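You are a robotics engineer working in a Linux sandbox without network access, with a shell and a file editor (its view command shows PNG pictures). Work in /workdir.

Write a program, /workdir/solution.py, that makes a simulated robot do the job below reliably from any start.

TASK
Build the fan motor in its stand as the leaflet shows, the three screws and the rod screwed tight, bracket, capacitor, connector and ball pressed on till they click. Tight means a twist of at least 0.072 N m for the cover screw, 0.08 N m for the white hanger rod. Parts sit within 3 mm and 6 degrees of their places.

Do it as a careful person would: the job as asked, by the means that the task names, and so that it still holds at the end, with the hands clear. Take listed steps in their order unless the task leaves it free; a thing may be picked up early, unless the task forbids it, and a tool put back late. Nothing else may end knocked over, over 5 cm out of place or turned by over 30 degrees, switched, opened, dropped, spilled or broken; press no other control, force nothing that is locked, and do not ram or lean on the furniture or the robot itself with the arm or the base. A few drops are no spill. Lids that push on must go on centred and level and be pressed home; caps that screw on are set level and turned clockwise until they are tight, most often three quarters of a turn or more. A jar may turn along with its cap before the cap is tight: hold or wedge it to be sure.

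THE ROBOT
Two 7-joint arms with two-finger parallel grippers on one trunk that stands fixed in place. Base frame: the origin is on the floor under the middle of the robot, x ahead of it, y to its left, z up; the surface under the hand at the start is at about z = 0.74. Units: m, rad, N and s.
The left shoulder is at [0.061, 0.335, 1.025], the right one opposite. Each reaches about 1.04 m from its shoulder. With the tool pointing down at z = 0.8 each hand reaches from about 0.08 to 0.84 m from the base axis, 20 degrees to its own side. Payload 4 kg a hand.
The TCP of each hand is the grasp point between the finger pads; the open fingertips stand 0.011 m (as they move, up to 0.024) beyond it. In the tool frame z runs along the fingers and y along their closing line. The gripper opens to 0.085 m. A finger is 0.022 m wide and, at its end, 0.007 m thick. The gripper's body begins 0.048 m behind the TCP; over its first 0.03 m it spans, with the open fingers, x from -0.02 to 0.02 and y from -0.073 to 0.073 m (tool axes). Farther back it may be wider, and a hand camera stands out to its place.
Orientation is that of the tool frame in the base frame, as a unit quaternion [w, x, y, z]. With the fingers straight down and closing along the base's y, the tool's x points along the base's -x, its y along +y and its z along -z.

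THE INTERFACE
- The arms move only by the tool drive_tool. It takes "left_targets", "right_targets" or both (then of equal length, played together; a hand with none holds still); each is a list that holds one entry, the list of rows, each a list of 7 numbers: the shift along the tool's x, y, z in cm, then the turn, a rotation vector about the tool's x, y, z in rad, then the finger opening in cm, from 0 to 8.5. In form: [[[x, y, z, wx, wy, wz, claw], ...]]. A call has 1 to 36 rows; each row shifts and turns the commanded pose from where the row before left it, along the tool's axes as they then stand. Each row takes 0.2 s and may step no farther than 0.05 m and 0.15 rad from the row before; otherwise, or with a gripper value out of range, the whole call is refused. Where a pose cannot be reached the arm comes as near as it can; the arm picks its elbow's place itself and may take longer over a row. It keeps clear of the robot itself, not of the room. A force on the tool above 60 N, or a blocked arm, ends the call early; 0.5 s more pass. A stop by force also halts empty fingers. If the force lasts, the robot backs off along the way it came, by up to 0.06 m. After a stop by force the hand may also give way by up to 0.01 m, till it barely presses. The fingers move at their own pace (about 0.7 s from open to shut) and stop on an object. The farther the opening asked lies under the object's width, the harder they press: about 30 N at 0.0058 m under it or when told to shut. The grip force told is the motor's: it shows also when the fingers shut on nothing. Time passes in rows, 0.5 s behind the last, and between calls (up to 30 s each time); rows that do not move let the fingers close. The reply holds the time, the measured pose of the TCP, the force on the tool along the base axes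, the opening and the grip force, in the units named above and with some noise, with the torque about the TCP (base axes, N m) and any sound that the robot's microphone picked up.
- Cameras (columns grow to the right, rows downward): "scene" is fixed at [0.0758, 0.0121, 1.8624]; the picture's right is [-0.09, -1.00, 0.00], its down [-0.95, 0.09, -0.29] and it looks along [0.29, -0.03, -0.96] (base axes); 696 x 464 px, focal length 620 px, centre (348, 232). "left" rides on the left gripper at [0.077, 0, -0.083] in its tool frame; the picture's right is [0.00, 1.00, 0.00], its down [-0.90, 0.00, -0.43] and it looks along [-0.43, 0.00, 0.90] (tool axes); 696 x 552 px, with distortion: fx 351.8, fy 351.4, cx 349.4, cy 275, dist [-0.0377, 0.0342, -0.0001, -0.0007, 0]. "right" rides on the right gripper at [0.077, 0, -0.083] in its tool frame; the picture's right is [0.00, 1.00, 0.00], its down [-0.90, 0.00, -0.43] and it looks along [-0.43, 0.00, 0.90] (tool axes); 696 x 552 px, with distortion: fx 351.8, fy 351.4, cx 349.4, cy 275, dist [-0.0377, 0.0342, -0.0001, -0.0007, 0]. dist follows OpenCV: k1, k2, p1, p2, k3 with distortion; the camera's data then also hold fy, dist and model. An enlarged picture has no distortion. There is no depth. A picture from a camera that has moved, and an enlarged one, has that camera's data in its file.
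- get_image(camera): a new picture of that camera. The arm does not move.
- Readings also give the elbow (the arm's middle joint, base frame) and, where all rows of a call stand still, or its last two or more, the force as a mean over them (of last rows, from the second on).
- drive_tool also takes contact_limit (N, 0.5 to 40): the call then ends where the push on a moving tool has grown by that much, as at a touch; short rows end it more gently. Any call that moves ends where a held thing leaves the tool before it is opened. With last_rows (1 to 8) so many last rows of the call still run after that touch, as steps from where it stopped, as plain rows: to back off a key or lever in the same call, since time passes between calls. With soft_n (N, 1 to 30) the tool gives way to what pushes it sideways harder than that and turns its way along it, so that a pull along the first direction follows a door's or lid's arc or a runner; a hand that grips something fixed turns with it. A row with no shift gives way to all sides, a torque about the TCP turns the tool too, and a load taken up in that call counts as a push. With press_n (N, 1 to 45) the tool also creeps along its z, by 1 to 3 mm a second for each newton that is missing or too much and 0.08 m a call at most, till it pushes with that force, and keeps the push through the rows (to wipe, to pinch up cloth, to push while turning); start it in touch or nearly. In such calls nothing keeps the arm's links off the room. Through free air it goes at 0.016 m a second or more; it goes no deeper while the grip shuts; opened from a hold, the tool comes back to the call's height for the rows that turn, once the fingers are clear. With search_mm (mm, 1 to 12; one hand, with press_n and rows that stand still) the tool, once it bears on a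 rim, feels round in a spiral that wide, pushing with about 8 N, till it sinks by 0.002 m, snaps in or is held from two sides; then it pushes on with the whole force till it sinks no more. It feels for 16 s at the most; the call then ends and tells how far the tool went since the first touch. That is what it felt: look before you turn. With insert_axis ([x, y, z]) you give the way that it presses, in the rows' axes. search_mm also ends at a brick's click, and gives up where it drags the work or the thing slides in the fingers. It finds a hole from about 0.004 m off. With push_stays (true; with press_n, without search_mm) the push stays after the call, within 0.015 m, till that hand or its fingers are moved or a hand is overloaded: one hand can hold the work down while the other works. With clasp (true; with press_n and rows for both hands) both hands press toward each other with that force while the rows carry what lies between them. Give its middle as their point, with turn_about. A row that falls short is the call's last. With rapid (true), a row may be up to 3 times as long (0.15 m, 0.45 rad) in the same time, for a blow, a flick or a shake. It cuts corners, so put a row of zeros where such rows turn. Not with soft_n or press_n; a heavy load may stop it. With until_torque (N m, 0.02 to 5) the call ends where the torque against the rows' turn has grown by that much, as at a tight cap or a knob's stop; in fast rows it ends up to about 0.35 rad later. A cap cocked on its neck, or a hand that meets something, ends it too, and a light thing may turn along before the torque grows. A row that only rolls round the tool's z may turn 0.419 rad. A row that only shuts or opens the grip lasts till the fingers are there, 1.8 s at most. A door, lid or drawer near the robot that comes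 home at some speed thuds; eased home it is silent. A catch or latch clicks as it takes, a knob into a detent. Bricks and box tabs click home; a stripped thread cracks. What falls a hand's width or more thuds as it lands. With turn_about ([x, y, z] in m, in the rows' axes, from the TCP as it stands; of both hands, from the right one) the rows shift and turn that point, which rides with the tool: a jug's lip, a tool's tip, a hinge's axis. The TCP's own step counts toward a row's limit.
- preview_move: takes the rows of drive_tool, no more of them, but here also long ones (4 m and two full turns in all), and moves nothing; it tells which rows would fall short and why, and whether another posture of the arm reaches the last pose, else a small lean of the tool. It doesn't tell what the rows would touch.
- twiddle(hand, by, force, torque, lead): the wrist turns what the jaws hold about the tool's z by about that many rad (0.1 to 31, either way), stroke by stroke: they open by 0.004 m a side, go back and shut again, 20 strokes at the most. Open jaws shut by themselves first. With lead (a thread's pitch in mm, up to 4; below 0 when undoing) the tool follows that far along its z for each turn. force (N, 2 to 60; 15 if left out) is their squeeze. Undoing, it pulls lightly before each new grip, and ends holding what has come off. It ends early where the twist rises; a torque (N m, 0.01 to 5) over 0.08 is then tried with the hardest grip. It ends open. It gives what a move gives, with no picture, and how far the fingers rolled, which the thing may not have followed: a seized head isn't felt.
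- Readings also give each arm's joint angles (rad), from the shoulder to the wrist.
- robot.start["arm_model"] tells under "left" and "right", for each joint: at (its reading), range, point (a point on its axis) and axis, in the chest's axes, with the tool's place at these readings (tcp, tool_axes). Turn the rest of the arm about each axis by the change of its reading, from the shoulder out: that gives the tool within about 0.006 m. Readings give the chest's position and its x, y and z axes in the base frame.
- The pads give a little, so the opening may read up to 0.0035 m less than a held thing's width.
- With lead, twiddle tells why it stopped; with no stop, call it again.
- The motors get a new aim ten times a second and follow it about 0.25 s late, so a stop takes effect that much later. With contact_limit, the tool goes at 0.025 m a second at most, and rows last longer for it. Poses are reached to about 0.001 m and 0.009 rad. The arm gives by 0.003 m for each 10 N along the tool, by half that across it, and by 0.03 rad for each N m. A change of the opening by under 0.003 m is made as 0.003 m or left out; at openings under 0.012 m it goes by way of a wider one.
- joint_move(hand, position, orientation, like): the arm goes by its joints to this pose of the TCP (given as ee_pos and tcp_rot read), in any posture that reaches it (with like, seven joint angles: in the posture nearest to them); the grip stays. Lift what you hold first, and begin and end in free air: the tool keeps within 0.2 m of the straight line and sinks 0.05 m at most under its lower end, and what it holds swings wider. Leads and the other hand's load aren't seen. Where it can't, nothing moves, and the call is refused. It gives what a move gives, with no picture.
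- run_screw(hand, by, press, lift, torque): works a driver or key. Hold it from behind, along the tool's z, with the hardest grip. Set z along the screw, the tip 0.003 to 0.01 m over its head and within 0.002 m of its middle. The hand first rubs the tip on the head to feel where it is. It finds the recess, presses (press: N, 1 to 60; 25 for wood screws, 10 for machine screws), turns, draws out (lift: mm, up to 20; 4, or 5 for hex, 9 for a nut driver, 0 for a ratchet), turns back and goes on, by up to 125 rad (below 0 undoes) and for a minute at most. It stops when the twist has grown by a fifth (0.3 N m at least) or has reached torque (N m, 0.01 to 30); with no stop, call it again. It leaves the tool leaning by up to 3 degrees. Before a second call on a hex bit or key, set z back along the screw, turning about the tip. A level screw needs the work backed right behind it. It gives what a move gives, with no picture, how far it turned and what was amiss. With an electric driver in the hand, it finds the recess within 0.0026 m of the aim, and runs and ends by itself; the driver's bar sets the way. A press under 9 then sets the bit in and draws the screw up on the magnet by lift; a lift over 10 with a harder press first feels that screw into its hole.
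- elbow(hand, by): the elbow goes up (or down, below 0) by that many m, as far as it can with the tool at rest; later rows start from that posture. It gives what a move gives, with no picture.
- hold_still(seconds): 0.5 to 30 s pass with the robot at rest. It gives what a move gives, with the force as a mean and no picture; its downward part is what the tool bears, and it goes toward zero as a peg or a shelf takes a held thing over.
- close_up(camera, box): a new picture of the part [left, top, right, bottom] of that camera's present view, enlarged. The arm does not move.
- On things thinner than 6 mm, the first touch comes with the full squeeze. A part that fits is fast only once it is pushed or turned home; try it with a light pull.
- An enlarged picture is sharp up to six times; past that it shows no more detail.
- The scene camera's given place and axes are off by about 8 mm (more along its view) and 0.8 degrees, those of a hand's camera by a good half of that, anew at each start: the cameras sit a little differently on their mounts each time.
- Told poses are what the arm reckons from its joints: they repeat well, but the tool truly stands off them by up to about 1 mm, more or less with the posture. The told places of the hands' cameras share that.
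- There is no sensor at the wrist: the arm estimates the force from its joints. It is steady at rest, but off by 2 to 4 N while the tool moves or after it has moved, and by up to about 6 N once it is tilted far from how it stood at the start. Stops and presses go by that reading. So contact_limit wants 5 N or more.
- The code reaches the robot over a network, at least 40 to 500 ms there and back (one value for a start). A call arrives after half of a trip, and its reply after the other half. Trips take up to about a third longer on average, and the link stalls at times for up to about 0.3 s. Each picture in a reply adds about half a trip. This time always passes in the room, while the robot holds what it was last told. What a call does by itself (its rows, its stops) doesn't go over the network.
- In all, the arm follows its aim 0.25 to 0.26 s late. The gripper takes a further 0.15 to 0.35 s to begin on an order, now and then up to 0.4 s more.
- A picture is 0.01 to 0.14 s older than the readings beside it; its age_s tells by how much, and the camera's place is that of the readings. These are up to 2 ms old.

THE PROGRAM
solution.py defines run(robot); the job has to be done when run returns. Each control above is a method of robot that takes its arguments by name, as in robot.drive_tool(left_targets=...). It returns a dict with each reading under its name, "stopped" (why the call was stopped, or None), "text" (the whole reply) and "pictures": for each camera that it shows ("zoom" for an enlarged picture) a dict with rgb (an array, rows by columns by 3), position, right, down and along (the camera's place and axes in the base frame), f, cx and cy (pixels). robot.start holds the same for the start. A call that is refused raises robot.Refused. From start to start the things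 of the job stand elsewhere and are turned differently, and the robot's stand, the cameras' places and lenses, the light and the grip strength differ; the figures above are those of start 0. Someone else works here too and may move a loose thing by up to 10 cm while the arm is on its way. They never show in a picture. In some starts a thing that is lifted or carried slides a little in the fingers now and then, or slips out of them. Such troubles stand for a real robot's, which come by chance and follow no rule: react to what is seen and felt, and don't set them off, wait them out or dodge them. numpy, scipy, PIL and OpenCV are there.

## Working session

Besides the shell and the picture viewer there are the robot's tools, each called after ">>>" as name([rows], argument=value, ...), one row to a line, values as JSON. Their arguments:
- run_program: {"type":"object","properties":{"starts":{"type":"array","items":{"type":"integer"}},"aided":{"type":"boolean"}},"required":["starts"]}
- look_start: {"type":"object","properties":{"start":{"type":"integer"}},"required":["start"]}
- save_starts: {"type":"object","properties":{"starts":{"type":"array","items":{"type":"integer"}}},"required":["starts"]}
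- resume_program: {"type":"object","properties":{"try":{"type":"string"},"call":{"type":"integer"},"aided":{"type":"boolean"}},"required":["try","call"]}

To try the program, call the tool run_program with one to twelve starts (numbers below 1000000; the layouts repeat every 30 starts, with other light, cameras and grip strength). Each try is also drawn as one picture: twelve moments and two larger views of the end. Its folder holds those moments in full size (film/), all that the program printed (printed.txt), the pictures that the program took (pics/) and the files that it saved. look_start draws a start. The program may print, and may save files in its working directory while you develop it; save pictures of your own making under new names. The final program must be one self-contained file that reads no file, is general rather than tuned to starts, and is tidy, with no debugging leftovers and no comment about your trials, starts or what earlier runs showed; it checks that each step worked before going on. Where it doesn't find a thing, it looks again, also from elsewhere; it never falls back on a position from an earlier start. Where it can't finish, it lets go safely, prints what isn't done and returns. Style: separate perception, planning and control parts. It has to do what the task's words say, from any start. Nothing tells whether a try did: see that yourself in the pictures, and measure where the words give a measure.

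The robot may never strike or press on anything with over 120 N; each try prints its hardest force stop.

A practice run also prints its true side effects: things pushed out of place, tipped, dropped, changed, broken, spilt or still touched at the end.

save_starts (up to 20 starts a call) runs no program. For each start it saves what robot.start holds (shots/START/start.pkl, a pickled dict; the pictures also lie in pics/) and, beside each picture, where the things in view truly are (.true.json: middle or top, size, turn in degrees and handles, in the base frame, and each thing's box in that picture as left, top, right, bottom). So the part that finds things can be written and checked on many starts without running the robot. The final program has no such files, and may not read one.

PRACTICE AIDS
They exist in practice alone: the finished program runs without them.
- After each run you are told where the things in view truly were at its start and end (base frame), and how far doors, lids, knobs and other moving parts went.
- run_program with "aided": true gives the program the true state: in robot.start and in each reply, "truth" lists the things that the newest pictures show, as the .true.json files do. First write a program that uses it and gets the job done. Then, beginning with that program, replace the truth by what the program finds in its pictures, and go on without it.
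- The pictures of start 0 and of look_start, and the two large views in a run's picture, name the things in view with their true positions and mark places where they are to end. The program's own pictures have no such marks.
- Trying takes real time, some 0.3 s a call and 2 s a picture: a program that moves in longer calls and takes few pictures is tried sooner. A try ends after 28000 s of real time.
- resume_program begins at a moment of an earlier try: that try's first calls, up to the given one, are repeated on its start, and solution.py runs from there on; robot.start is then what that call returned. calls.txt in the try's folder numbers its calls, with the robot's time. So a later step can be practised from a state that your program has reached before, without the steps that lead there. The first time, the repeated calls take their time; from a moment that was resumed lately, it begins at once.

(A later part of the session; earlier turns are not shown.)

```bash
cd /workdir && cat src/f_control.py
```

```text
# ======================================================================================
# Control: the arms
# ======================================================================================

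ARM_GIVE = 0.5 * MM     # for each newton of a steady push

Load = namedtuple('Load', 'shape pose width')    # a held part, with its pose in the tool frame


class Link:
    """Passes calls on to the robot and keeps its latest readings."""

    def __init__(self, robot):
        self.robot, self.readings, self.snapped = robot, robot.start, False

    def act(self, control, **arguments):
        try:
            self.readings = getattr(self.robot, control)(**arguments)
        except self.robot.Refused as refusal:
            raise Failure(f'{control} was refused: {refusal}')
        self.snapped |= any('heard' in line and ('snap' in line or 'click' in line)
                            for line in self.readings['text'].splitlines())
        return self.readings


class Hand:
    """One arm with its gripper and camera."""

    def __init__(self, link, name):
        self.link, self.name = link, name
        self.side = 1 if name == 'left' else -1
        start = link.robot.start
        chest = Pose(start['chest position'], orthonormal(np.array(start['chest axes']).T))
        self.arm = Linkage(start['arm_model'][name], chest, self.side)
        self.home = None            # where it waits
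        self.bias = np.zeros(3)     # added to told places, so that both hands agree on the motor
        self.camera_error, self.white = Pose(), np.ones(3)
        self.aim, self.claw, self.load = self.pose, self.opening, None

    def reading(self, what):
        return np.array(self.link.readings[f'{self.name}_{what}'])

    @property
    def pose(self):
        return Pose(self.reading('ee_pos') + self.bias, Rotation.from_quat(np.roll(self.reading('tcp_rot'), -1)).as_matrix())

    @property
    def opening(self):
        return float(self.reading('opening'))

    @property
    def body(self):
        return gripper(self.pose, self.opening)

    @property
    def carried(self):
        return Thing(self.load.shape, self.pose @ self.load.pose)

    @property
    def outline(self):
        """Points on the gripper and on what it holds, in the tool frame."""
        points = gripper(Pose(), max(self.opening, self.claw)).skin[::2]
        return np.vstack([points, self.load.pose @ self.load.shape.skin[::3]]) if self.load else points

    def holds(self, width):
        return -4 * MM < self.opening - width < 2.5 * MM

    def oversees(self, point):
        return self.side * point[1] > 0 or length((point - self.arm.shoulder)[:2]) < 0.68

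    def reluctance(self, point):
        """The cost of sending this hand to a point: it keeps to its own side."""
        return 4 * max(0, -self.side * point[1])

    def play(self, poses, rest=0, **options):
        """Runs through poses and openings row by row. Tells whether the robot ended that early."""
        rows, start = [], self.aim
        for goal in [*poses, *[None] * rest]:
            step = Pose()
            if isinstance(goal, Pose):
                step, self.aim = self.aim.inv() @ goal, goal
            elif goal is not None:
                self.claw = goal
            rows.append([*(step.p * 100).tolist(), *turn_vector(step.R).tolist(), min(float(self.claw), FULL_OPENING) * 100])
        for first in range(0, len(rows), 36):
            stop = self.link.act('drive_tool', **{f'{self.name}_targets': [rows[first:first + 36]]}, **options)['stopped']
            if stop:
                course = unit(self.aim.p - start.p)
                on_line = self.aim.shifted(course * ((self.pose.p - self.aim.p) @ course))
                self.aim = on_line if "row's line" in stop else self.pose
                return True
        return False

    def move(self, goal, step=40 * MM, rest=0):
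        """A straight move through free air. If the hand misses its aim, it takes its bearings and goes on."""
        if not (self.follow(goal, step, rest, 3 * MM) or self.follow(goal, step, rest, 8 * MM)):
            raise Failure(f'the {self.name} hand cannot reach {goal.p.round(3)}')

    def follow(self, goal, step, rest, tolerance):
        """Goes in legs short enough to keep the elbow up. Rows are relative, so each reading serves to correct
        the idea of where they have put the aim. Tells whether the hand kept to that aim."""
        poses = self.arm.line(self.aim, goal, step)
        long_way = len(poses) > 5
        while poses:
            count = self.arm.leg(self.reading('joint angles'), poses) if long_way else len(poses)
            leg, poses = poses[:count], poses[count:]
            if self.play(leg, 0 if poses else rest):
                raise Failure(f'the {self.name} hand was stopped: {self.link.readings["stopped"]}')
            miss = self.aim.inv() @ self.pose
            if length(miss.p) > tolerance or length(turn_vector(miss.R)) > 0.1:
                self.aim = self.pose
                return False
            self.aim = self.aim @ Pose(0.4 * miss.p, turn(0.2 * turn_vector(miss.R)))
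            if long_way:
                self.raise_elbow()
        return True

    def back_off(self, way):
        self.move(self.aim @ Pose(-Z * way))

    def raise_elbow(self):
        if self.arm.elbow_astray(self.reading('joint angles')):
            self.link.act('elbow', hand=self.name, by=0.3)

    def swing_to(self, goal):
        """A move by the joints, high above the bench, into the posture with the elbow up."""
        self.link.act('joint_move', hand=self.name, position=(goal.p - self.bias).tolist(),
                      orientation=np.roll(Rotation.from_matrix(goal.R).as_quat(), 1).tolist(),
                      like=self.arm.posture(goal).tolist())
        self.aim = goal if length(self.pose.p - goal.p) < 3 * MM else self.pose

    def feel(self, goal, limit=7):
        """Goes towards the goal until the tool touches something. Tells whether it did."""
        return self.play(self.arm.line(self.aim, goal, 4 * MM), contact_limit=limit)

    def push(self, force, stir=0.0, aside=0 * Z):
        """Presses straight down with that force for a while, and eases off. To stir, it goes round in a
        circle of that radius, about a point that may lie aside."""
        centre = self.aim.shifted(aside)
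        circle_ = [centre, *(centre.shifted(stir * heading(k * np.pi / 4)) for k in range(10)), centre]
        if not self.play(circle_ if stir else [], 3 if stir else 8, press_n=force, insert_axis=(-Z @ self.aim.R).tolist()):
            pressed = self.pose
            self.aim = pressed.shifted(-Z * force * ARM_GIVE)
            self.play([pressed], rest=1)
        self.aim = self.pose

    def twiddle(self, angle, torque, lead=0.0):
        """Turns what is between the fingers clockwise. Tells whether the twist rose to that torque."""
        reply = self.link.act('twiddle', hand=self.name, by=angle, force=30, torque=torque, lead=lead / MM)
        self.aim, self.claw = self.pose, self.opening
        return 'torque asked' in (reply['stopped'] or '')

    def set_claw(self, opening):
        self.play([opening], rest=1)

    def spread(self):
        """Takes the fingers out of the camera's sight with the next move."""
        self.claw = max(self.claw, 0.06)

    def picture(self, point, radius, others=()):
        """An enlarged picture of what lies within the radius round the point."""
        seen = (self.pose @ CAMERA_ON_TOOL @ self.camera_error).inv() @ point
        lens = self.link.robot.start['pictures'][self.name]
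        size = np.array(lens['rgb'].shape[1::-1])
        ray = seen[:2] / seen[2]
        middle = np.array([lens['cx'], lens['cy']]) + lens['f'] * ray * (1 + lens['dist'][0] * ray @ ray)
        half = size * np.clip(radius * lens['f'] * length(seen) / seen[2] ** 2 / size[1], 1 / 12, 1 / 2)
        middle = np.clip(middle, half, size - half)
        reply = self.link.robot.close_up(camera=self.name, box=np.r_[middle - half, middle + half].tolist())
        picture = dict(reply['pictures']['zoom'])
        picture['position'] = picture['position'] + self.bias
        return View(picture, self.camera_error, self.white, [self.body, *others])
```

```bash
cd /workdir && sed -n 1,330p src/g_job.py
```

```text
# ======================================================================================
# Control: the job
# ======================================================================================

MISSING = -3 * MM       # fingertips that get this far below a seated part's top have found no part
SEARCH = [0, 0] + [0.6 * MM * heading(k * np.pi / 2) for k in (0, 2, 1, 3)] + [1.3 * MM * heading(k + 0.5) for k in range(6)]


class Job:
    """Builds the motor."""

    def __init__(self, robot):
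        self.link, self.scene = Link(robot), Scene()
        self.hands = Hand(self.link, 'left'), Hand(self.link, 'right')
        self.post_hands(0.0, 0.36)
        self.steps, self.done = leaflet_steps(), []
        self.lost, self.mistaken = [], []       # parts that have gone astray; sightings that were not borne out
        self.setbacks = 0

    def whim(self, hand, tool):
        """A cost by chance for each way to hold a hand. It changes and grows with the setbacks in a step."""
        leanings = np.random.default_rng([self.setbacks, hand.side + 1]).uniform(-1, 1, (3, 3))
        return 0.25 * self.setbacks * (1 + np.sin(2 * np.sum(leanings * tool.R) + 3 * leanings[0, 0]))

    # ---- Getting about ----

    def other(self, hand):
        return self.hands[hand is self.hands[0]]

    def post_hands(self, middle, aside):
        """Gives the hands their places to wait, that far to both sides of a y."""
        for hand in self.hands:
            place = np.array([0.33, middle + aside * hand.side, 1.06])
            hand.home = pointing_down(place, hand.arm.azimuth(place))
            self.other(hand).arm.neighbour = hand.arm.bones(hand.arm.posture(hand.home))

    def by_nearness(self):
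        return sorted(self.hands, key=lambda hand: length(hand.aim.p - self.scene.motor.p))

    def obstacles(self, hand):
        other = self.other(hand)
        return [*self.scene.things, other.body, *([other.carried] if other.load else [])]

    def travel(self, hand, goal, rest=0):
        waypoints = route(hand.arm, hand.aim, goal, hand.outline, self.obstacles(hand), self.scene.bench + BOARD_HEIGHT)
        for pose in waypoints:
            hand.move(pose, rest=rest if pose is goal else 0)

    def park(self, hand):
        if length(hand.aim.p - hand.home.p) > 0.01:
            self.travel(hand, hand.home)

    def look(self, hand, point, radius=0.06, distance=0.19, slant=12, bearing=None):
        self.park(self.other(hand))
        bearing = hand.arm.azimuth(point) if bearing is None else bearing
        self.travel(hand, plan_look(hand.arm, hand.outline, self.obstacles(hand), point, distance, slant * DEG, bearing), 2)
        return hand.picture(point, radius)

    def look_twice(self, hand, thing):
        """Two close views of a thing, at different slants."""
        size = thing.shape.size
        hand.spread()
        views = [self.look(hand, thing.middle, max(0.06, 1.2 * size), 0.17 + 1.3 * size, slant) for slant in (12, 32)]
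        for view in views:
            view.explain(self.scene.near(thing.middle, 0.1, but=thing))
        return views

    # ---- Finding things ----

    def set_up(self):
        for hand in self.hands[::-1]:
            if self.scene.motor is None:
                hand.swing_to(hand.home)
        self.find_motor(self.hands[0])
        for hand in self.hands:
            self.calibrate(hand)
        self.scene.fixtures = [Thing(LEAFLET, self.scene.motor @ LEAFLET_PLACE)]
        self.note(self.survey([step.shape for step in self.steps] + [STRIP, DRIVER]))

    def find_motor(self, hand):
        for x, y in (0.44, 0.1), (0.36, 0.1), (0.4, -0.1), (0.44, 0.3):
            spot = np.array([x, y, 1.12])
            self.travel(hand, leaning(pointing_down(spot, 0), np.pi, 0.3, spot), 2)
            stand = find_stand(hand.picture(np.array([x + 0.06, y - 0.02, BENCH_TOP]), 0.22), BENCH_TOP)
            if stand:
                return self.note_motor(upright([*stand.p[:2], BENCH_TOP + RIM_HEIGHT], stand.yaw))
        raise Failure('the stand is not to be seen')

    def note_motor(self, pose):
        self.scene.motor, self.scene.built['lower cover'] = pose, Thing(LOWER_COVER, pose)
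        for hand in self.hands:
            hand.arm.wall = pose.p[1] - WALL_DISTANCE
        self.post_hands(pose.p[1], 0.51)

    def calibrate(self, hand):
        """Finds how the hand's camera sits, from three views of the stand that agree and a touch on its plate."""
        motor, sights, trio = self.scene.motor, [], None
        for roll, distance in (0, 0.27), (-1.2, 0.2), (1.2, 0.2), (-0.7, 0.23), (0.7, 0.23), (0, 0.19):
            with contextlib.suppress(Failure):
                view = self.look(hand, motor.p, 0.1, distance, 14, hand.arm.azimuth(motor.p) + roll)
                stand = find_stand(view, self.scene.bench, (motor.p, 25 * MM))
                sights += [(view, stand)] if stand else []
            trio = min(itertools.combinations(sights, 3), key=lambda trio: calibrate(trio)[2], default=None)
            if trio and calibrate(trio)[2] < 0.7 * MM:
                break
        if not trio:
            raise Failure(f'the {hand.name} camera does not make out the stand')
        plate = calibrate(trio)[1] @ np.array([-0.09, 0, PLATE_HEIGHT - RIM_HEIGHT])
        hand.camera_error, seen, _ = calibrate(trio, self.feel_height(hand, plate) + RIM_HEIGHT - PLATE_HEIGHT)
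        hand.white = white_of(*trio[0])
        if hand is self.hands[0]:
            self.note_motor(seen)
        else:
            hand.bias, hand.aim = hand.bias + motor.p - seen.p, hand.aim.shifted(motor.p - seen.p)

    def feel_height(self, hand, point):
        hand.set_claw(0)
        over = pointing_down(point + Z * 0.075, hand.arm.azimuth(point))
        self.travel(hand, over)
        hand.move(over.shifted(-Z * 0.035))
        self.sink(hand, over.shifted(-Z * 0.07))
        height = hand.pose.p[2] - finger_length(0) + 0.3 * MM
        hand.move(over)
        hand.set_claw(0.06)
        return height

    def sink(self, hand, goal):
        """Goes down gently to the goal, or till the tool bears on something. Gives the way that was left."""
        for _ in range(4):
            before = hand.aim.p[2]
            if not hand.feel(goal):
                return 0.0
            self.check_load(hand)
            if before - hand.aim.p[2] < 1.2 * MM or hand.aim.p[2] - goal.p[2] < MM:
                break
        return hand.aim.p[2] - goal.p[2]

    def overview(self, hand, point, distance=0.345):
        """A view from high up, in a list; or an empty list where the hand cannot get to."""
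        hand.spread()
        with contextlib.suppress(Failure):
            return [self.look(hand, np.r_[point[:2], self.scene.bench + BOARD_HEIGHT], 0.39 * distance, distance, 10)]
        return []

    def hand_for(self, point):
        return self.hands[int(point[1] < self.scene.motor.p[1])]

    def survey(self, shapes, xs=(-0.1, 0.11), ys=(0.19, 0.39)):
        """Looks over the bench on both sides of the stand for things of these shapes."""
        views = [view for hand in self.hands[::-1] for row, y in enumerate(ys) for x in (xs[::-1] if row % 2 else xs)
                 for view in self.overview(hand, self.scene.motor.p + [x, y * hand.side, 0])]
        return self.recognise(views, shapes)

    def recognise(self, views, shapes):
        mistaken = [thing for thing in self.mistaken if thing.shape in shapes]
        return recognise(views, shapes, self.scene.bench, self.scene.things + mistaken)

    def note(self, things):
        for thing in things:
            (self.scene.fixtures if thing.shape in (STRIP, DRIVER) else self.scene.loose).append(thing)

    def search(self, shape, point=None):
        """Looks for a thing that is missing: first near the point where it was, then everywhere."""
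        def nearby():
            hand = self.hand_for(point)
            return self.recognise(self.overview(hand, point, 0.36) + self.overview(hand, point, 0.23), [shape])

        def on_stand():
            hand, motor = self.by_nearness()[0], self.scene.motor
            hand.spread()
            views = [self.look(hand, motor.p, 0.11, 0.29, 16, hand.arm.azimuth(motor.p) + roll) for roll in (-1.3, 1.3)]
            return find_on_stand(views, shape, motor, self.scene.things + self.mistaken)

        everywhere = functools.partial(self.survey, [shape])
        closely = functools.partial(self.survey, [shape], (-0.19, 0, 0.18), (0.07, 0.27, 0.47))
        if point is None:
            looks = closely, on_stand, everywhere
        elif self.scene.over_stand(point):
            looks = on_stand, nearby, everywhere, closely
        else:
            looks = nearby, everywhere, on_stand, closely
        for look in looks:
            found = look()
            if found:
                return self.note(found)
        self.mistaken.clear()

    def examine(self, hand, thing):
        """Measures a loose thing from close by. Gives it anew, with the ground that it rests on."""
        views, shape, bench = self.look_twice(hand, thing), thing.shape, self.scene.bench
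        self.scene.loose.remove(thing)
        if self.scene.over_stand(thing.middle):
            seen, least, ground = perched(shape, thing.pose, views), FAIR_QUALITY, Level(bench + PLATE_HEIGHT)
        else:
            starts = [thing.pose] + sightings(views[0], shape, bench + BOARD_HEIGHT, 1, (thing.middle, 12 * MM))
            seen = finest(settle(shape, start, views, bench) for start in starts
                          if possible(Thing(shape, start), self.scene.things))
            least, ground = LEAST_QUALITY, seen and Ground(views[0], seen.middle, bench)
        if seen is None or seen.quality < least:
            self.search(shape, thing.middle)
            self.mistaken.append(thing)
            raise Failure(f'the {shape.name} was not where it had been seen')
        seen = right_way_up(seen, views[0])
        self.scene.loose.append(seen)
        return seen, ground

    # ---- Taking things ----

    def fetch(self, step):
        """Gets the step's part into a hand that can put it in. Gives that hand."""
        for turn_ in range(4):
            thing = self.choose_part(step.shape)
            hand = self.hand_for(thing.middle)
            thing, ground = self.examine(hand, thing)
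            awkward = thing.fallen and turn_ == 0 and self.setbacks % 3 == 2
            grasp, purpose = self.choose_grasp(self.hands, thing, ground, step, awkward)
            if grasp.hand is not hand:
                hand = grasp.hand
                thing, ground = self.examine(hand, thing)
                grasp, purpose = self.choose_grasp([hand], thing, ground, step, awkward)
            self.pick(grasp, thing)
            if purpose == 'work':
                return hand
            if purpose == 'pass':
                return self.pass_over(hand, step)
            self.lay_down(hand, step, purpose == 'right')
        raise Failure(f'the {step.shape.name} offers no hold')

    def choose_part(self, shape):
        """The loose part of that shape that is easiest to take."""
        if not any(thing.shape is shape for thing in self.scene.loose):
            strips = (thing.middle for thing in self.scene.fixtures if thing.shape is STRIP and shape is SCREW)
            self.search(shape, next(strips, None))
        things = [thing for thing in self.scene.loose if thing.shape is shape]
        if not things:
            raise Failure(f'no {shape.name} is to be found')
        things.sort(key=lambda thing: thing.pose.tilt - 20 * room(thing.skin, self.scene.near(thing.middle, 0.05, but=thing)))
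        return things[self.setbacks // 3 % len(things)]

    def useful_grasp(self, hands, thing, ground, step):
        """A grasp with which to put the thing in, to pass it to the other hand or to right it; with that purpose."""
        def working(grasp):
            cost, tool = self.setting(grasp.hand, step, grasp.tool.inv() @ thing.pose, grasp.width, step.entry)
            return cost if tool else None

        if not thing.fallen:
            purpose, sequel = 'work', working
        elif thing.shape is SCREW:
            if overhangs(thing, ground):
                return None
            purpose, sequel = 'pass', lambda _: 0
            carried = pointing_down(Z * 0.036, 0).inv()
            hands = [hand for hand in hands if self.setting(self.other(hand), step, carried, 9 * MM, step.entry)[1]]
        else:
            purpose, sequel = 'right', functools.partial(cost_of_righting, thing=thing)
        holds = (FALLEN_HOLDS if thing.fallen else WORKING_HOLDS)[thing.shape]
        grasp = plan_grasp(hands, thing, holds, self.scene, ground, sequel, self.whim)
        return grasp and (grasp, purpose)

    def choose_grasp(self, hands, thing, ground, step, awkward):
        """A useful grasp; or, if there is none or the thing has proved to lie awkwardly, one with which to shift it."""
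        choice = not awkward and self.useful_grasp(hands, thing, ground, step)
        if choice:
            return choice
        holds = SHIFTING_HOLDS.get((thing.shape, thing.fallen), []) + (FALLEN_HOLDS if thing.fallen else WORKING_HOLDS)[thing.shape]
        grasp = plan_grasp(hands, thing, holds, self.scene, ground, lambda _: 0, self.whim)
        if grasp:
            return grasp, 'shift'
        raise Failure(f'there is no room for the fingers at the {thing.shape.name}')

    def pick(self, grasp, thing):
        hand, tool, width, opening = grasp
        over = above(tool, thing)
        hand.set_claw(opening)
        self.travel(hand, over, 2)
        view = hand.picture(thing.middle, max(0.05, 1.2 * thing.shape.size))
        view.explain(self.scene.near(thing.middle, 0.1, but=thing))
        seen = fit(thing.shape, thing.pose, [view], 1.5 * MM, LEVEL)
        if view.edge_score(thing.shape, seen)[0] < 0.15 or length(seen.p - thing.pose.p) > 3 * MM:
            raise Failure(f'the {thing.shape.name} has moved')
        to_the_floor = tool.p[2] - finger_length(width) - thing.skin[:, 2].min() < 1.2 * MM
        beyond = 3 * MM * to_the_floor
        if self.sink(hand, tool.shifted(-Z * beyond)) > beyond + 2.5 * MM:
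            hand.move(over)
            raise Failure(f'the fingers met something at the {thing.shape.name}')
        hand.set_claw(0)
        if not hand.holds(width):
            hand.set_claw(opening)
            hand.move(over)
            raise Failure(f'the fingers missed the {thing.shape.name}')
        slip = (hand.pose.inv() @ tool.p) * [1, 0, not to_the_floor]
        hand.load = Load(thing.shape, (tool.inv() @ thing.pose).shifted(slip), width)
        self.scene.loose.remove(thing)
        hand.move(over, 15 * MM)
        self.check_load(hand)

    def check_load(self, hand):
        if hand.load and not hand.holds(hand.load.width):
            raise Failure(f'the {hand.load.shape.name} has slipped from the fingers')

    def regard(self, hand):
        """Finds how the held part sits in the fingers, with the other hand's camera looking on from the side.
        Gives the view of the holding hand."""
        part, watcher, views = hand.carried, self.other(hand), []
        radius = max(0.045, 1.15 * part.shape.size)
        watcher.spread()
        with contextlib.suppress(Failure):
            self.travel(watcher, plan_side_look(watcher.arm, watcher.outline, self.obstacles(watcher), part, hand.body), 2)
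            views.append(watcher.picture(part.middle, radius, [hand.body]))
        self.park(watcher)
        views.insert(0, hand.picture(part.pose.p, radius))
        self.check_load(hand)
        hand.load = hand.load._replace(pose=hand.pose.inv() @ held_pose(hand.carried, hand.pose, views))
        return views[0]

    def pass_over(self, giver, step):
        """Hands a part that is held by its foot to the other hand, which takes it by its top."""
        taker, shape = self.other(giver), step.shape
        width = WORKING_HOLDS[shape][0].width * MM
        meeting = plan_meeting(giver, taker, self.scene,
                               lambda grip: self.setting(taker, step, grip.inv(), width, step.entry)[1], self.whim)
        if not meeting:
            raise Failure(f'the hands cannot meet to pass the {shape.name}')
        showing, grip = meeting
        self.travel(giver, showing, 2)
        taker.set_claw(0.05)
        views = []
        for pose in backed_off(giver.carried.pose @ grip):
```

```bash
cd /workdir && sed -n 331,645p src/g_job.py
```

```text
            (taker.move if views else functools.partial(self.travel, taker))(pose, rest=2)
            views.append(taker.picture(giver.carried.middle, 0.055, [giver.body]))
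        seen = spot(shape, giver.carried.pose, views, 4.5 * MM, swings(giver.pose.R[:, 1]))
        self.check_load(giver)
        if seen.quality < LEAST_QUALITY:
            raise Failure(f'the {taker.name} camera does not make out the {shape.name}')
        taking = seen.pose @ grip
        taker.set_claw(width + 9 * MM)
        taker.move(taking @ Pose(-Z * 0.015))
        taker.feel(taking)
        slip = (taker.pose.inv() @ taking.p) * [1, 0, 1]
        taker.set_claw(0)
        if not taker.holds(width) or slip[2] > 2.5 * MM:
            taker.set_claw(width + 9 * MM)
            taker.back_off(0.05)
            raise Failure(f'the {taker.name} hand missed the {shape.name}')
        giver.set_claw(giver.load.width + 8 * MM)
        giver.load, taker.load = None, Load(shape, grip.inv().shifted(slip), width)
        giver.back_off(0.05)
        self.park(giver)
        return taker

    def lay_down(self, hand, step, righted=False):
        """Puts the held part down, upright or as it lay, where it can be taken up again in a better way."""
        self.park(self.other(hand))
        resting = Pose() if righted else hand.carried.footing.inv() @ hand.carried.pose
        boards = Level(self.scene.bench + BOARD_HEIGHT)
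        tool = plan_laying(hand, resting, self.scene, lambda thing: self.useful_grasp(self.hands, thing, boards, step))
        self.travel(hand, tool.shifted(Z * 0.03))
        self.sink(hand, tool.shifted(-Z * 12 * MM))
        self.scene.loose.append(hand.carried)
        self.let_go(hand)

    def let_go(self, hand):
        thing, width = hand.carried, hand.load.width
        hand.load = None
        hand.set_claw(width + 8 * MM)
        hand.move(above(hand.aim, thing), 15 * MM)

    # ---- Putting things in ----

    def setting(self, hand, step, carried, width, slack, now=None):
        return plan_setting(hand.arm, carried, width + 8 * MM, seat_of(step, self.scene), self.scene.things,
                            rise_of(step), slack * MM, step.shape.turns, now)

    def aligned(self, hand, step, now):
        """The tool pose with the held part on its seat."""
        for slack in step.entry, step.drop:
            tool = self.setting(hand, step, hand.load.pose, hand.load.width, slack, now)[1]
            if tool:
                return tool
        raise Failure(f'the {step.name} cannot be put in as it is held')

    def put_in(self, hand, step):
        """Lowers the held part onto its seat; where it does not enter, looks again and tries beside.
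        Gives how far above its seat it has stopped."""
        rise, tool = rise_of(step), None
        for offset in SEARCH:
            tool = self.aligned(hand, step, tool)
            if length(tool.shifted(Z * rise).p - hand.aim.p) > 2 * MM:
                self.travel(hand, tool.shifted(Z * rise), 2)
            view = self.regard(hand)
            view.hands = [*view.hands, hand.carried]
            self.remeasure(step.mate, [view], np.array([*step.offset[:2], step.mouth]) * MM, 0.6 * step.shape.size + 6 * MM)
            tool = self.aligned(hand, step, tool)
            hand.move(tool.shifted(offset + Z * (depth_of(step) + 8 * MM)))
            height = self.lower(hand, step, tool.shifted(offset - Z * 8 * MM))
            if height < step.drop * MM:
                return height
            hand.move(hand.aim.shifted(Z * (rise - height)), rest=2)
        raise Failure(f'the {step.name} does not go in')

    def lower(self, hand, step, goal):
        """Lowers the held part, and wriggles it where it has entered but sticks. The collar may have to draw
        the shaft to the middle of the upper cover. Gives the height above the seat."""
        self.sink(hand, goal)
        for stir in 1.5 * MM, 2.5 * MM:
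            height = self.height_over_seat(hand, step)
            if step.entry * MM < height < depth_of(step) - 3 * MM:
                centre = self.scene.built['upper cover'] if step.shape is COLLAR and height < 6 * MM else hand.carried
                hand.push(8, stir, (centre.pose.p - hand.carried.pose.p) * [1, 1, 0])
                self.check_load(hand)
        return self.height_over_seat(hand, step)

    def height_over_seat(self, hand, step):
        return hand.carried.pose.p[2] - seat_of(step, self.scene).p[2]

    def remeasure(self, name, views, mouth=None, radius=0.0):
        """Fits a part of the motor anew, and last by its edges round the mouth that another part is to enter."""
        thing = self.scene.built[name]
        for view in views:
            view.explain(self.scene.near(thing.middle, 0.1, but=thing))
        pose = fit(thing.shape, thing.pose, views, 1.5 * MM, BUILT_IN)
        if radius:
            pose = fit(thing.shape.detail(mouth, radius), pose, views, 0.8 * MM, (0.3 * MM, 0.3 * MM) + BUILT_IN[2:5] + (1e-4,))
        self.scene.built[name] = Thing(thing.shape, pose)

    def press(self, hand, forces):
        """Pushes down, harder and harder, till something snaps or slides."""
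        start = hand.pose.p[2]
        for force in forces:
            if not self.link.snapped and start - hand.pose.p[2] < 5 * MM:
                hand.push(force)

    def gauge(self, step, then=None, within=np.inf):
        """Feels with the fingertips how far a part stands above its seat; if asked, after doing something to it,
        provided it is there and within that height."""
        hand, tool, opening, rise = plan_push(self.by_nearness(), step, self.scene)
        self.park(self.other(hand))
        hand.set_claw(opening)
        self.travel(hand, tool.shifted(Z * rise))
        height = self.sink(hand, tool.shifted(-Z * 6 * MM)) - 6 * MM
        if then and MISSING < height < within:
            then(hand)
            hand.move(hand.aim.shifted(Z * 3 * MM))
            height = self.sink(hand, tool.shifted(-Z * 6 * MM)) - 6 * MM
        hand.move(tool.shifted(Z * rise))
        return height

    def inspect(self, step):
        """Makes sure that a part is on its seat: by sight, and by touch where a doubt remains."""
        sure = self.scene.built[step.name].quality > 0
        views = self.look_twice(self.by_nearness()[0], self.scene.built[step.name])
        self.remeasure(step.name, views)
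        seated = looks_seated(self.scene.built[step.name], views)
        if step.shape in PUSHES and not (sure and seated):
            height = self.gauge(step, lambda hand: hand.push(10, MM))
            if abs(height) > 2.2 * MM:
                self.unbuild(step, height)
        elif not seated:
            self.unbuild(step, 0.0)

    def unbuild(self, step, height):
        """Takes note that a part is not on its seat after all, but at that height or missing."""
        thing = Thing(step.shape, self.scene.built.pop(step.name).pose.shifted(Z * height))
        (self.scene.loose if height > MISSING else self.lost).append(thing)
        raise Failure(f'the {step.name} is not on its seat')

    def snap_home(self, step):
        if not self.link.snapped:
            height = self.gauge(step, lambda hand: self.press(hand, (22, 32, 42)), step.entry * MM)
            if not (self.link.snapped or MISSING < height < MM):
                self.unbuild(step, height)

    # ---- Screwing ----

    def tighten_screw(self, step):
        """Turns a screw till the pads slip round its head, which takes more twist than is asked for."""
        screw, height = self.scene.built[step.name].pose, self.gauge(step)
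        if not MISSING < height < step.entry * MM:
            self.unbuild(step, height)
        hand, offset, first, middle, last = plan_screw_strokes(self.by_nearness(), screw, self.scene.motor)
        self.park(self.other(hand))
        hand.set_claw(16 * MM)
        look = functools.partial(self.look, hand, screw.p + Z * 0.02, 0.03, 0.16, 8, middle)
        for turns in [max(height + MM, 0) / SCREW_PITCH + 0.2] + [0.9] * 5:
            self.wind_screw(hand, functools.partial(screw_tool, screw, offset), first, last, turns)
            before = look()
            before.explain([self.scene.built[step.mate]])
            screw = screw_head(screw, before)
            held = self.nip_screw(hand, functools.partial(screw_tool, screw, 0.6 * offset), middle)
            if held and likeness(screw, before, look()) > 0.9 and self.gauge(step) < 1.2 * MM:
                return
            hand.set_claw(16 * MM)
        self.unbuild(step, self.gauge(step))

    def wind_screw(self, hand, tool_at, first, last, turns):
        """Runs a screw down in long strokes, till the turns are made or the head slips from the pads."""
        forth = [tool_at(bearing, 0.3 * MM) for bearing in np.linspace(first, last, 11)]
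        back = [tool_at(bearing, 3 * MM) for bearing in np.linspace(last, first, 9)]
        self.travel(hand, tool_at(first, 0.02))
        self.sink(hand, back[-1])
        for stroke in range(int(turns * 2 * np.pi / (first - last)) + 1):
            if hand.play([*back[:9 * (stroke > 0)], forth[0], 0.0, *forth[1:], 16 * MM], rapid=True):
                hand.set_claw(16 * MM)
                break
            hand.raise_elbow()
        hand.move(hand.aim.shifted(Z * 0.015))

    def nip_screw(self, hand, tool_at, middle):
        """An eighth of a turn with a deep grip. Tells whether the pads kept hold of the head."""
        stroke = [tool_at(middle + angle, -0.5 * MM) for angle in np.linspace(0.4, -0.4, 9)]
        self.travel(hand, stroke[0].shifted(Z * 0.015))
        self.sink(hand, stroke[0])
        hand.play([0.0, *stroke[1:]])
        held = hand.opening > 7.8 * MM
        hand.set_claw(16 * MM)
        hand.move(hand.aim.shifted(Z * 0.015))
        return held

    def tighten_rod(self, step):
        rod, bracket = (self.scene.built[name].pose for name in (step.name, 'bracket'))
        tight = False
        for _ in range(4):
            height = self.gauge(step)
            if not MISSING < height < step.entry * MM:
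                self.unbuild(step, height)
            if tight and height < 1.5 * MM:
                return
            turner, turning, holder, holding = plan_rod_turning(self.hands, rod, upright(bracket.p, self.scene.motor.yaw),
                                                                self.scene.things)
            self.park(turner)
            holder.set_claw(56 * MM)
            self.travel(holder, holding @ Pose(-Z * 0.05))
            holder.feel(holding, 10)
            holder.set_claw(0)
            tight = self.turn_rod(turner, turning, height)
            self.park(turner)
            holder.set_claw(56 * MM)
            holder.move(holding @ Pose(-Z * 0.05))
        raise Failure('the rod does not come tight')

    def turn_rod(self, hand, turning, height):
        """Runs the rod nearly down in long strokes, and then turns it till the twist rises. Tells whether it did."""
        rolls = [turning @ upright((0, 0, 0), roll) for roll in np.linspace(-2.5, 2.5, 13)]
        advance = ROD_PITCH * 5 / (2 * np.pi)
        hand.set_claw(32 * MM)
        self.travel(hand, rolls[0].shifted(Z * 0.05))
        self.sink(hand, rolls[0])
        strokes = int((height - 0.6 * MM) / advance)
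        for stroke in range(strokes):
            forth = [pose.shifted(-Z * advance * (stroke + k / 12)) for k, pose in enumerate(rolls)]
            back = [pose.shifted(-Z * advance * (stroke + 1)) for pose in rolls[::-1]]
            if hand.play([0.0, *forth[1:], 32 * MM, *back[1:7 if stroke == strokes - 1 else 13]], rapid=True):
                break
        tight = any(hand.twiddle(6.0, 0.15, ROD_PITCH) for _ in range(3))
        hand.set_claw(32 * MM)
        hand.move(hand.aim.shifted(Z * 0.06))
        return tight

    # ---- The steps ----

    def place(self, step):
        hand = self.fetch(step)
        self.link.snapped = False
        height = self.put_in(hand, step)
        if step.finish == 'snap':
            self.press(hand, (20, 30))
        self.scene.built[step.name] = Thing(step.shape, seat_of(step, self.scene), float(height < step.entry * MM))
        self.let_go(hand)

    def recover(self, step):
        """Gets both hands free after something has failed, and finds what has been lost. A part that has
        slipped right over its seat may have fallen into place."""
        if any(hand.load for hand in self.hands):
            self.link.act('hold_still', seconds=1.5)
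        for hand in self.hands:
            dropped = hand.load and not hand.holds(hand.load.width) and hand.carried
            if dropped:
                hand.load, seat = None, seat_of(step, self.scene)
                if length((dropped.pose.p - seat.p)[:2]) < 5 * MM:
                    self.scene.built[step.name] = Thing(step.shape, seat, 0)
                else:
                    self.lost.append(dropped)
            if not hand.load and hand.opening > hand.claw + 2 * MM:
                hand.set_claw(hand.opening + 8 * MM)
            if dropped:
                hand.back_off(0.04)
        for hand in self.hands:
            if hand.load:
                self.lay_down(hand, step)
        while self.lost:
            thing = self.lost.pop()
            self.search(thing.shape, thing.middle)

    def work(self, step):
        finish = {'snap': self.snap_home, 'tighten screw': self.tighten_screw, 'tighten rod': self.tighten_rod}
        self.recover(step)
        if step.name not in self.scene.built:
            self.place(step)
        if step.finish:
            finish[step.finish](step)
        if step.shape is not SCREW:
            self.inspect(step)

    def persist(self, name, action, most):
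        """Tries an action till it works out."""
        for setbacks in range(most):
            self.setbacks = setbacks
            try:
                return action()
            except Failure as failure:
                print(f'{name}: {failure}')
        raise Failure(f'giving up at the {name}')

    def build(self):
        self.persist('first look', self.set_up, 3)
        for step in self.steps:
            self.link.snapped = False
            self.persist(step.name, functools.partial(self.work, step), 10)
            self.done.append(step)

    def withdraw(self):
        """Sets down what is still held, and takes both hands clear."""
        for hand in self.hands:
            with contextlib.suppress(Failure):
                if hand.load:
                    self.sink(hand, hand.aim.shifted(Z * (self.scene.bench - hand.carried.skin[:, 2].min())))
                    self.let_go(hand)
            with contextlib.suppress(Failure):
                self.park(hand)


def run(robot):
    job = Job(robot)
    try:
        job.build()
    except Failure as failure:
        print(f'{failure}; not done: {", ".join(step.name for step in job.steps if step not in job.done)}')
    job.withdraw()
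```

```bash
cd /workdir && cat dev/harness.py; cat dev/exset.py; cat dev/off.py; ls; ls tries 2>/dev/null | tail -20
```

```text
# ---------------- development harness (not part of the final program) ----------------
import pickle, time, traceback, os, glob
np.set_printoptions(precision=1, suppress=True, linewidth=200)
DEV = dict(skip=[], until=None)
#OPTIONS
class Spy:
    def __init__(s, robot): s.r = robot; s.start = robot.start; s.Refused = robot.Refused; s.truth = None; s.calls = 0; s.clock = robot.start.get('clock', 0); s.hist = []
    def __getattr__(s, n):
        def f(**k):
            s.calls += 1
            r = getattr(s.r, n)(**k)
            if r.get('truth'): s.truth = r['truth']['things'] if isinstance(r['truth'], dict) else r['truth']
            s.clock = r.get('clock', s.clock)
            if n != 'close_up': pickle.dump((s.calls, n, k, {x: y for x, y in r.items() if x.startswith(('left', 'right'))}), JOINTS); JOINTS.flush()
            extra = [l for l in r['text'].split('\n') if l.startswith('heard')]
            if r.get('stopped') and 'as much as was asked' not in r['stopped']: extra.append(r['stopped'][:170])
            if n == 'twiddle': extra += [l for l in r['text'].split('\n') if l.startswith(('fingers rolled', 'strokes', 'stopped'))]
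            if n == 'elbow': extra.append('elbow')
            if extra: log('!!', n, extra)
            return r
        return f
SPY = None; LOG = open('log.txt', 'w'); PICS = []
def log(*a):
    LOG.write('%4d %5.0f ' % (SPY.calls, SPY.clock) + ' '.join(('%.2f' % x if isinstance(x, (float, np.floating)) else str(x)) for x in a) + '\n'); LOG.flush()
class V(np.ndarray):
    def __str__(s): return '(' + ' '.join('%.1f' % x for x in np.ravel(s)) + ')'
    __format__ = lambda s, f: str(s)
def mm(p): return np.round(np.asarray(p) * 1e3, 1).view(V)
def deg(p): return 'tilt %.1f yaw %.1f' % (p.tilt / DEG, p.yaw / DEG)
REC = open('rec.pkl', 'wb'); JOINTS = open('joints.pkl', 'wb')
def overlay(tag, view, *things):
    pickle.dump(dict(tag=tag, at=SPY.calls, call=view.call, camera=(view.camera.p, view.camera.R), white=view.white, things=[(s.name, p.p, p.R) for s, p in things], blinds=[(t.shape.name, t.pose.p, t.pose.R, getattr(t.shape, 'opening', 0)) for t in view.blinds], truth=SPY.truth), REC); REC.flush()
    im = np.ascontiguousarray(view.rgb[:, :, ::-1]).astype(np.uint8)
    for (shape, pose), col in zip(things, [(0, 0, 255), (0, 255, 0), (255, 0, 0)] * 9):
        for u in view.project(view.outline(shape, pose)[0]): cv2.circle(im, (int(np.clip(u[0], -999, 2999) * 16), int(np.clip(u[1], -999, 2999) * 16)), 14, col, -1, cv2.LINE_AA, 4)
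    cv2.putText(im, '%d %s' % (SPY.calls, tag), (4, 24), 0, 0.8, (0, 255, 255), 2)
    os.makedirs('ov', exist_ok=True); PICS.append(0); cv2.imwrite('ov/%04d_%03d_%s.jpg' % (SPY.calls, len(PICS), tag.replace(' ', '_')), im)
def truth_of(thing):
    key = thing.shape.name.split()[-1]
    c = [o for o in SPY.truth or [] if key in o['name']]
    if not c: return ''
    o = min(c, key=lambda o: np.linalg.norm(np.array(o['centre']) - thing.middle))
    return 'truth d%s t%s y%s' % (mm(thing.middle - o['centre']), o['tilt'], o['yaw'])
def after(owner, name, hook):
    d = owner if isinstance(owner, dict) else None
    old = d[name] if d else getattr(owner, name)
    def new(*a, **k):
        r = old(*a, **k)
        try: hook(r, *a, **k)
        except Exception: log('hook', name, traceback.format_exc()[-300:])
        return r
    d.__setitem__(name, new) if d else setattr(owner, name, new)
G = globals(); LAST = {}
after(G, 'gripper_shape', lambda r, o: setattr(r, 'opening', o))
after(Job, 'look_twice', lambda r, *a: LAST.update(views=r))
def _cal(r, job, hand): log('calibrated', hand.name, mm(hand.camera_error.p), mm(turn_vector(hand.camera_error.R)), 'motor', mm(job.scene.motor.p), deg(job.scene.motor), 'bias', mm(hand.bias), 'miss', LAST['miss'] * 1e3, 'n', LAST['n'], 'white', hand.white * 100)
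after(G, 'calibrate', lambda r, v, *a: LAST.update(miss=r[2], n=len(v)))
after(Job, 'calibrate', _cal)
def _rec(r, views, shapes, *a):
    log('recognised', len(r), 'of', len(shapes), ' '.join('%s %.2f %d,%d;' % (t.shape.name, t.quality, *(t.middle[:2] * 1e3)) for t in r))
    if len(r) < len(shapes) or len(shapes) < 3:
        for v in views[:8]: v.explain([]); overlay('survey', v, *[(t.shape, t.pose) for t in r])
after(G, 'recognise', _rec)
def _ex(r, job, hand, thing):
    log('examined', hand.name, thing.shape.name, 'q', r[0].quality, mm(r[0].middle), deg(r[0].pose), 'moved', mm(r[0].middle - thing.middle), truth_of(r[0]))
    for v in LAST['views']: overlay('examine', v, (thing.shape, r[0].pose))
after(Job, 'examine', _ex)
def _cg(r, job, hands, thing, *a):
    g = r[0]; c = thing.footing.inv() @ g.tool
    log('grasp', r[1], g.hand.name, 'in footing', mm(c.p), 'lean %.0f' % (angle_between(c.axis, -Z) / DEG), 'tilt %.0f' % (angle_between(g.tool.axis, -Z) / DEG), 'roll %.0f' % (g.hand.arm.roll(g.tool) / DEG), 'open', mm(g.opening))
after(Job, 'choose_grasp', _cg)
def _fit(r, shape, pose, views, reach=0, leeway=None, axes=None):
    if sys._getframe(2).f_code.co_name == 'pick':
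        log('hover', mm(r.p - pose.p), 'edge', views[0].edge_score(shape, r)[0]); overlay('hover', views[0], (shape, r))
    if sys._getframe(2).f_code.co_name == 'fitted' and sys._getframe(3).f_code.co_name == 'inspect': LAST['seen'] = r
import sys
after(G, 'fit', _fit)
after(Job, 'pick', lambda r, job, g, t: log('picked', 'opening', mm(g.hand.opening), 'in hand', mm(g.hand.load.pose.p), 'grip', float(g.hand.reading('gripper_force'))))
after(Job, 'sink', lambda r, job, h, d: log('  sank', h.name, 'left', mm(r), 'at', mm(h.pose.p), 'F', h.reading('force')))
after(Hand, 'picture', lambda r, *a: setattr(r, 'call', SPY.calls))
def _mv(r, h, *a, **k):
    if DEV.get('moves'): log('    moved', h.name, mm(h.aim.p), 'res', mm(h.pose.p - h.aim.p), mm(turn_vector(h.pose.R @ h.aim.R.T)))
after(Hand, 'move', _mv); after(Hand, 'feel', _mv); after(Hand, 'swing_to', _mv)
def _hp(r, thing, tool, views):
    LAST['hviews'] = views; LAST['hedges'] = [round(float(v.edge_score(thing.shape, r)[0]), 2) for v in views]
after(G, 'held_pose', _hp)
_regard = Job.regard
def regard(job, hand):
    old = hand.load.pose; before = hand.carried; r = _regard(job, hand); new = hand.load.pose; s = LAST['spot']; V = LAST['hviews']
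    log('  regard', hand.load.shape.name, 'shift', mm(new @ hand.load.shape.middle - old @ hand.load.shape.middle), 'turn %.1f' % (turn_vector(new.R @ old.R.T)[1] / DEG), 'edges', LAST['hedges'],
        'spot', mm((s.middle - before.middle) @ hand.pose.R), (turn_vector(s.pose.R @ before.pose.R.T) @ hand.pose.R / DEG).view(globals()['V']), 'q', float(s.quality),
        'eye %s' % ('%.0f' % (wrap(bearing_of(V[1].camera.p - before.middle) - lean_and_bearing(hand.pose)[1]) / DEG) if len(V) > 1 else None), truth_of(hand.carried))
    for v in V: overlay('regard', v, (hand.load.shape, hand.carried.pose)); 
    pickle.dump(dict(tag='held', at=SPY.calls, tool=(hand.pose.p, hand.pose.R), before=(before.shape.name, before.pose.p, before.pose.R)), REC)
    return r
Job.regard = regard
_rem = Job.remeasure
def remeasure(job, name, views, *a):
    old = job.scene.built[name]; _rem(job, name, views, *a); new = job.scene.built[name]
    if sys._getframe(1).f_code.co_name != 'inspect': log('  remeasured', name, mm(new.pose.p - old.pose.p), deg(new.pose), 'edges', [round(float(v.edge_score(new.shape, new.pose)[0]), 2) for v in views])
    for v in views: overlay('mate ' + name, v, (new.shape, new.pose))
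Job.remeasure = remeasure
def _spot(r, shape, guess, views, *a):
    LAST['spot'] = r
    if sys._getframe(2).f_code.co_name == 'held_pose': return
    log('  spotted', mm(r.pose.p - guess.p), turn_vector(r.pose.R @ guess.R.T) / DEG, [round(float(v.edge_score(shape, r.pose)[0]), 2) for v in views], truth_of(r))
    for v in views: overlay('spot', v, (shape, r.pose))
after(G, 'spot', _spot)
after(Job, 'lower', lambda r, *a: log('  over seat', mm(r)))
after(Job, 'lay_down', lambda r, job, *a: log('laid down', mm(job.scene.loose[-1].middle), deg(job.scene.loose[-1].pose)))
after(Hand, 'follow', lambda r, h, g, *a: r or log('  MISSED aim', h.name, mm(g.p), mm(h.pose.p - g.p), h.reading('joint angles')))
after(Hand, 'push', lambda r, h, f, s=0, a=0: log('  pushed', f, mm(s), mm(a), mm(h.pose.p), 'F', h.reading('force'), h.link.snapped))
after(Job, 'gauge', lambda r, job, step, *a: log('  gauged', mm(r)))
def peek(h):
    if not DEV.get('peek'): return ''
    h.picture(h.pose @ (Z * 0.024), 0.03); c = [o for o in SPY.truth or [] if o['name'] in ('cover screw', 'white hanger rod')]
    return [(o['centre'], o['yaw']) for o in c if length(np.array(o['centre'][:2]) - h.pose.p[:2]) < 0.015]
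after(Hand, 'twiddle', lambda r, h, *a: log('  twiddled', r, a, mm(h.pose.p), 'bearing %.0f' % (lean_and_bearing(h.pose)[1] / DEG), mm(h.opening), peek(h)))
after(Job, 'nip_screw', lambda r, job, h, *a: log('  nipped', r, peek(h)))
def _lk(r, s, a, b): log('  likeness', float(r)); overlay('head', a, (SCREW, s)); overlay('head', b)
after(G, 'likeness', _lk)
after(Job, 'wind_screw', lambda r, job, h, t, f, l, turns: log('  wound', turns, 'first %.0f last %.0f' % (f / DEG, l / DEG), peek(h)))
after(Job, 'pass_over', lambda r, *a: log('passed; in hand', mm(r.load.pose.p), 'opening', mm(r.opening)))
def _ins(r, job, step):
    t = job.scene.built[step.name]; V = LAST['views']; s = fit(step.shape, t.pose, V, 2 * MM); e = lambda p: [round(float(v.edge_score(step.shape, p)[0]), 2) for v in V]
    log('inspect', step.name, 'miss', mm(t.pose.p - seat_of(step, job.scene).p), e(t.pose), 'free', mm(s.p - t.pose.p), 'tilt %.1f' % (s.tilt / DEG), e(s), truth_of(t))
after(Job, 'inspect', _ins)
_print = print
def print(*a): log('PRINT', *a); _print(*a)
SHAPES = {s.name: s for s in list(G.values()) if isinstance(s, Shape)}
def freeze(job):
    th = lambda t: (t.shape.name, t.pose.p, t.pose.R, t.quality)
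    sc = job.scene
    return dict(motor=(sc.motor.p, sc.motor.R), loose=[th(t) for t in sc.loose], fixtures=[th(t) for t in sc.fixtures], built={k: th(t) for k, t in sc.built.items()},
                hands=[(h.bias, h.camera_error.p, h.camera_error.R, h.white, h.aim.p, h.aim.R, h.claw) for h in job.hands], calls=SPY.calls, start={k: (v if k != 'pictures' else {n: dict(p, rgb=p['rgb'][:, :, :1] * 0) for n, p in v.items()}) for k, v in SPY.start.items()}, readings={k: v for k, v in job.link.readings.items() if k != 'pictures'})
def thaw(job, d):
    th = lambda x: Thing(SHAPES[x[0]], Pose(x[1], x[2]), x[3]); sc = job.scene
    job.note_motor(Pose(*d['motor'])); sc.loose = [th(x) for x in d['loose']]; sc.fixtures = [th(x) for x in d['fixtures']]; sc.built = {k: th(x) for k, x in d['built'].items()}
    job.link.readings = d['readings']
    for h, x in zip(job.hands, d['hands']): h.bias = x[0]; h.camera_error = Pose(x[1], x[2]); h.white = x[3]; h.aim = Pose(x[4], x[5]); h.claw = x[6]
_work, _set_up, _run = Job.work, Job.set_up, run
STATE = None
def work(job, step):
    if STATE and step.name in STATE['built']: return
    if DEV['until'] == step.name: raise KeyboardInterrupt
    if job.setbacks: return _work(job, step)
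    pickle.dump(freeze(job), open('state_%04d.pkl' % SPY.calls, 'wb'))
    log('=====', step.name, 'cpu %.0f' % time.process_time(), time.strftime('%H:%M'))
    return _work(job, step)
def set_up(job):
    if STATE: thaw(job, STATE)
    else: _set_up(job)
Job.work, Job.set_up = work, set_up
def run(robot):
    global SPY, STATE
    SPY = Spy(robot)
    if robot.start.get('clock', 0) > 1:
        best = None
        for f in glob.glob('/workdir/runs/*_start%s/state_*.pkl' % os.getcwd().split('start')[-1].split('_')[0]):
            d = pickle.load(open(f, 'rb')); e = abs(d['readings']['clock'] - robot.start['clock']) + 1e3 * np.abs(np.array(d['readings']['left_ee_pos']) - robot.start['left_ee_pos']).max()
            if best is None or e < best[0]: best = (e, f, d)
        STATE = best[2]; SPY.start = STATE['start']; SPY.calls = STATE['calls']; log('resumed', best[:2])
    try: _run(SPY)
    except KeyboardInterrupt: pass
    except Exception: log(traceback.format_exc()); _print(traceback.format_exc()[-600:])
    log('end cpu %.0f' % time.process_time())
exec(open('/workdir/dev/lib.py').read())
def cases(names=None):
    out=[]
    for run in sorted(glob.glob('/workdir/runs/0[23][0-9]_*')):
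        run=run.split('/')[-1]
        if run<'029' or not glob.glob(f'/workdir/runs/{run}/rec.pkl'): continue
        R=records(run,'examine'); st=sorted(glob.glob(f'/workdir/runs/{run}/state_*.pkl'))
        if not st: continue
        bench=pickle.load(open(st[0],'rb'))['motor'][0][2]-RIM_HEIGHT
        for a,b in zip(R[::2],R[1::2]):
            name=a['things'][0][0]
            if names and name not in names: continue
            mid=Thing(SHAPES[name],Pose(*a['things'][0][1:])).middle
            c=[o for o in a['truth'] or [] if name.split()[-1] in o['name']]
            if not c or mid[2]>0.82: continue
            out.append((a,b,min(c,key=lambda o:np.linalg.norm(o['centre']-mid)),bench))
    return out
# offline job from a saved state
exec(open('/workdir/dev/lib.py').read())
for f in sorted(glob.glob('/workdir/src/[f-z]_*.py')): exec(compile(open(f).read(),f,'exec'))
def load(path):
    d=pickle.load(open(path,'rb'))
    class R: start=d['start']; Refused=Exception
    job=Job(R()); th=lambda x: Thing(SHAPES[x[0]],Pose(x[1],x[2]),x[3]); sc=job.scene
    job.note_motor(Pose(*d['motor'])); sc.loose=[th(x) for x in d['loose']]; sc.fixtures=[th(x) for x in d['fixtures']]; sc.built={k:th(x) for k,x in d['built'].items()}
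    job.link.readings=d['readings']
    for h,x in zip(job.hands,d['hands']): h.bias=x[0]; h.camera_error=Pose(x[1],x[2]); h.white=x[3]; h.aim=Pose(x[4],x[5]); h.claw=x[6]
    return job
dev
mont.py
pics
runs
shots
solution.py
src
start0
tab.py
tab.txt
tab2.py
```

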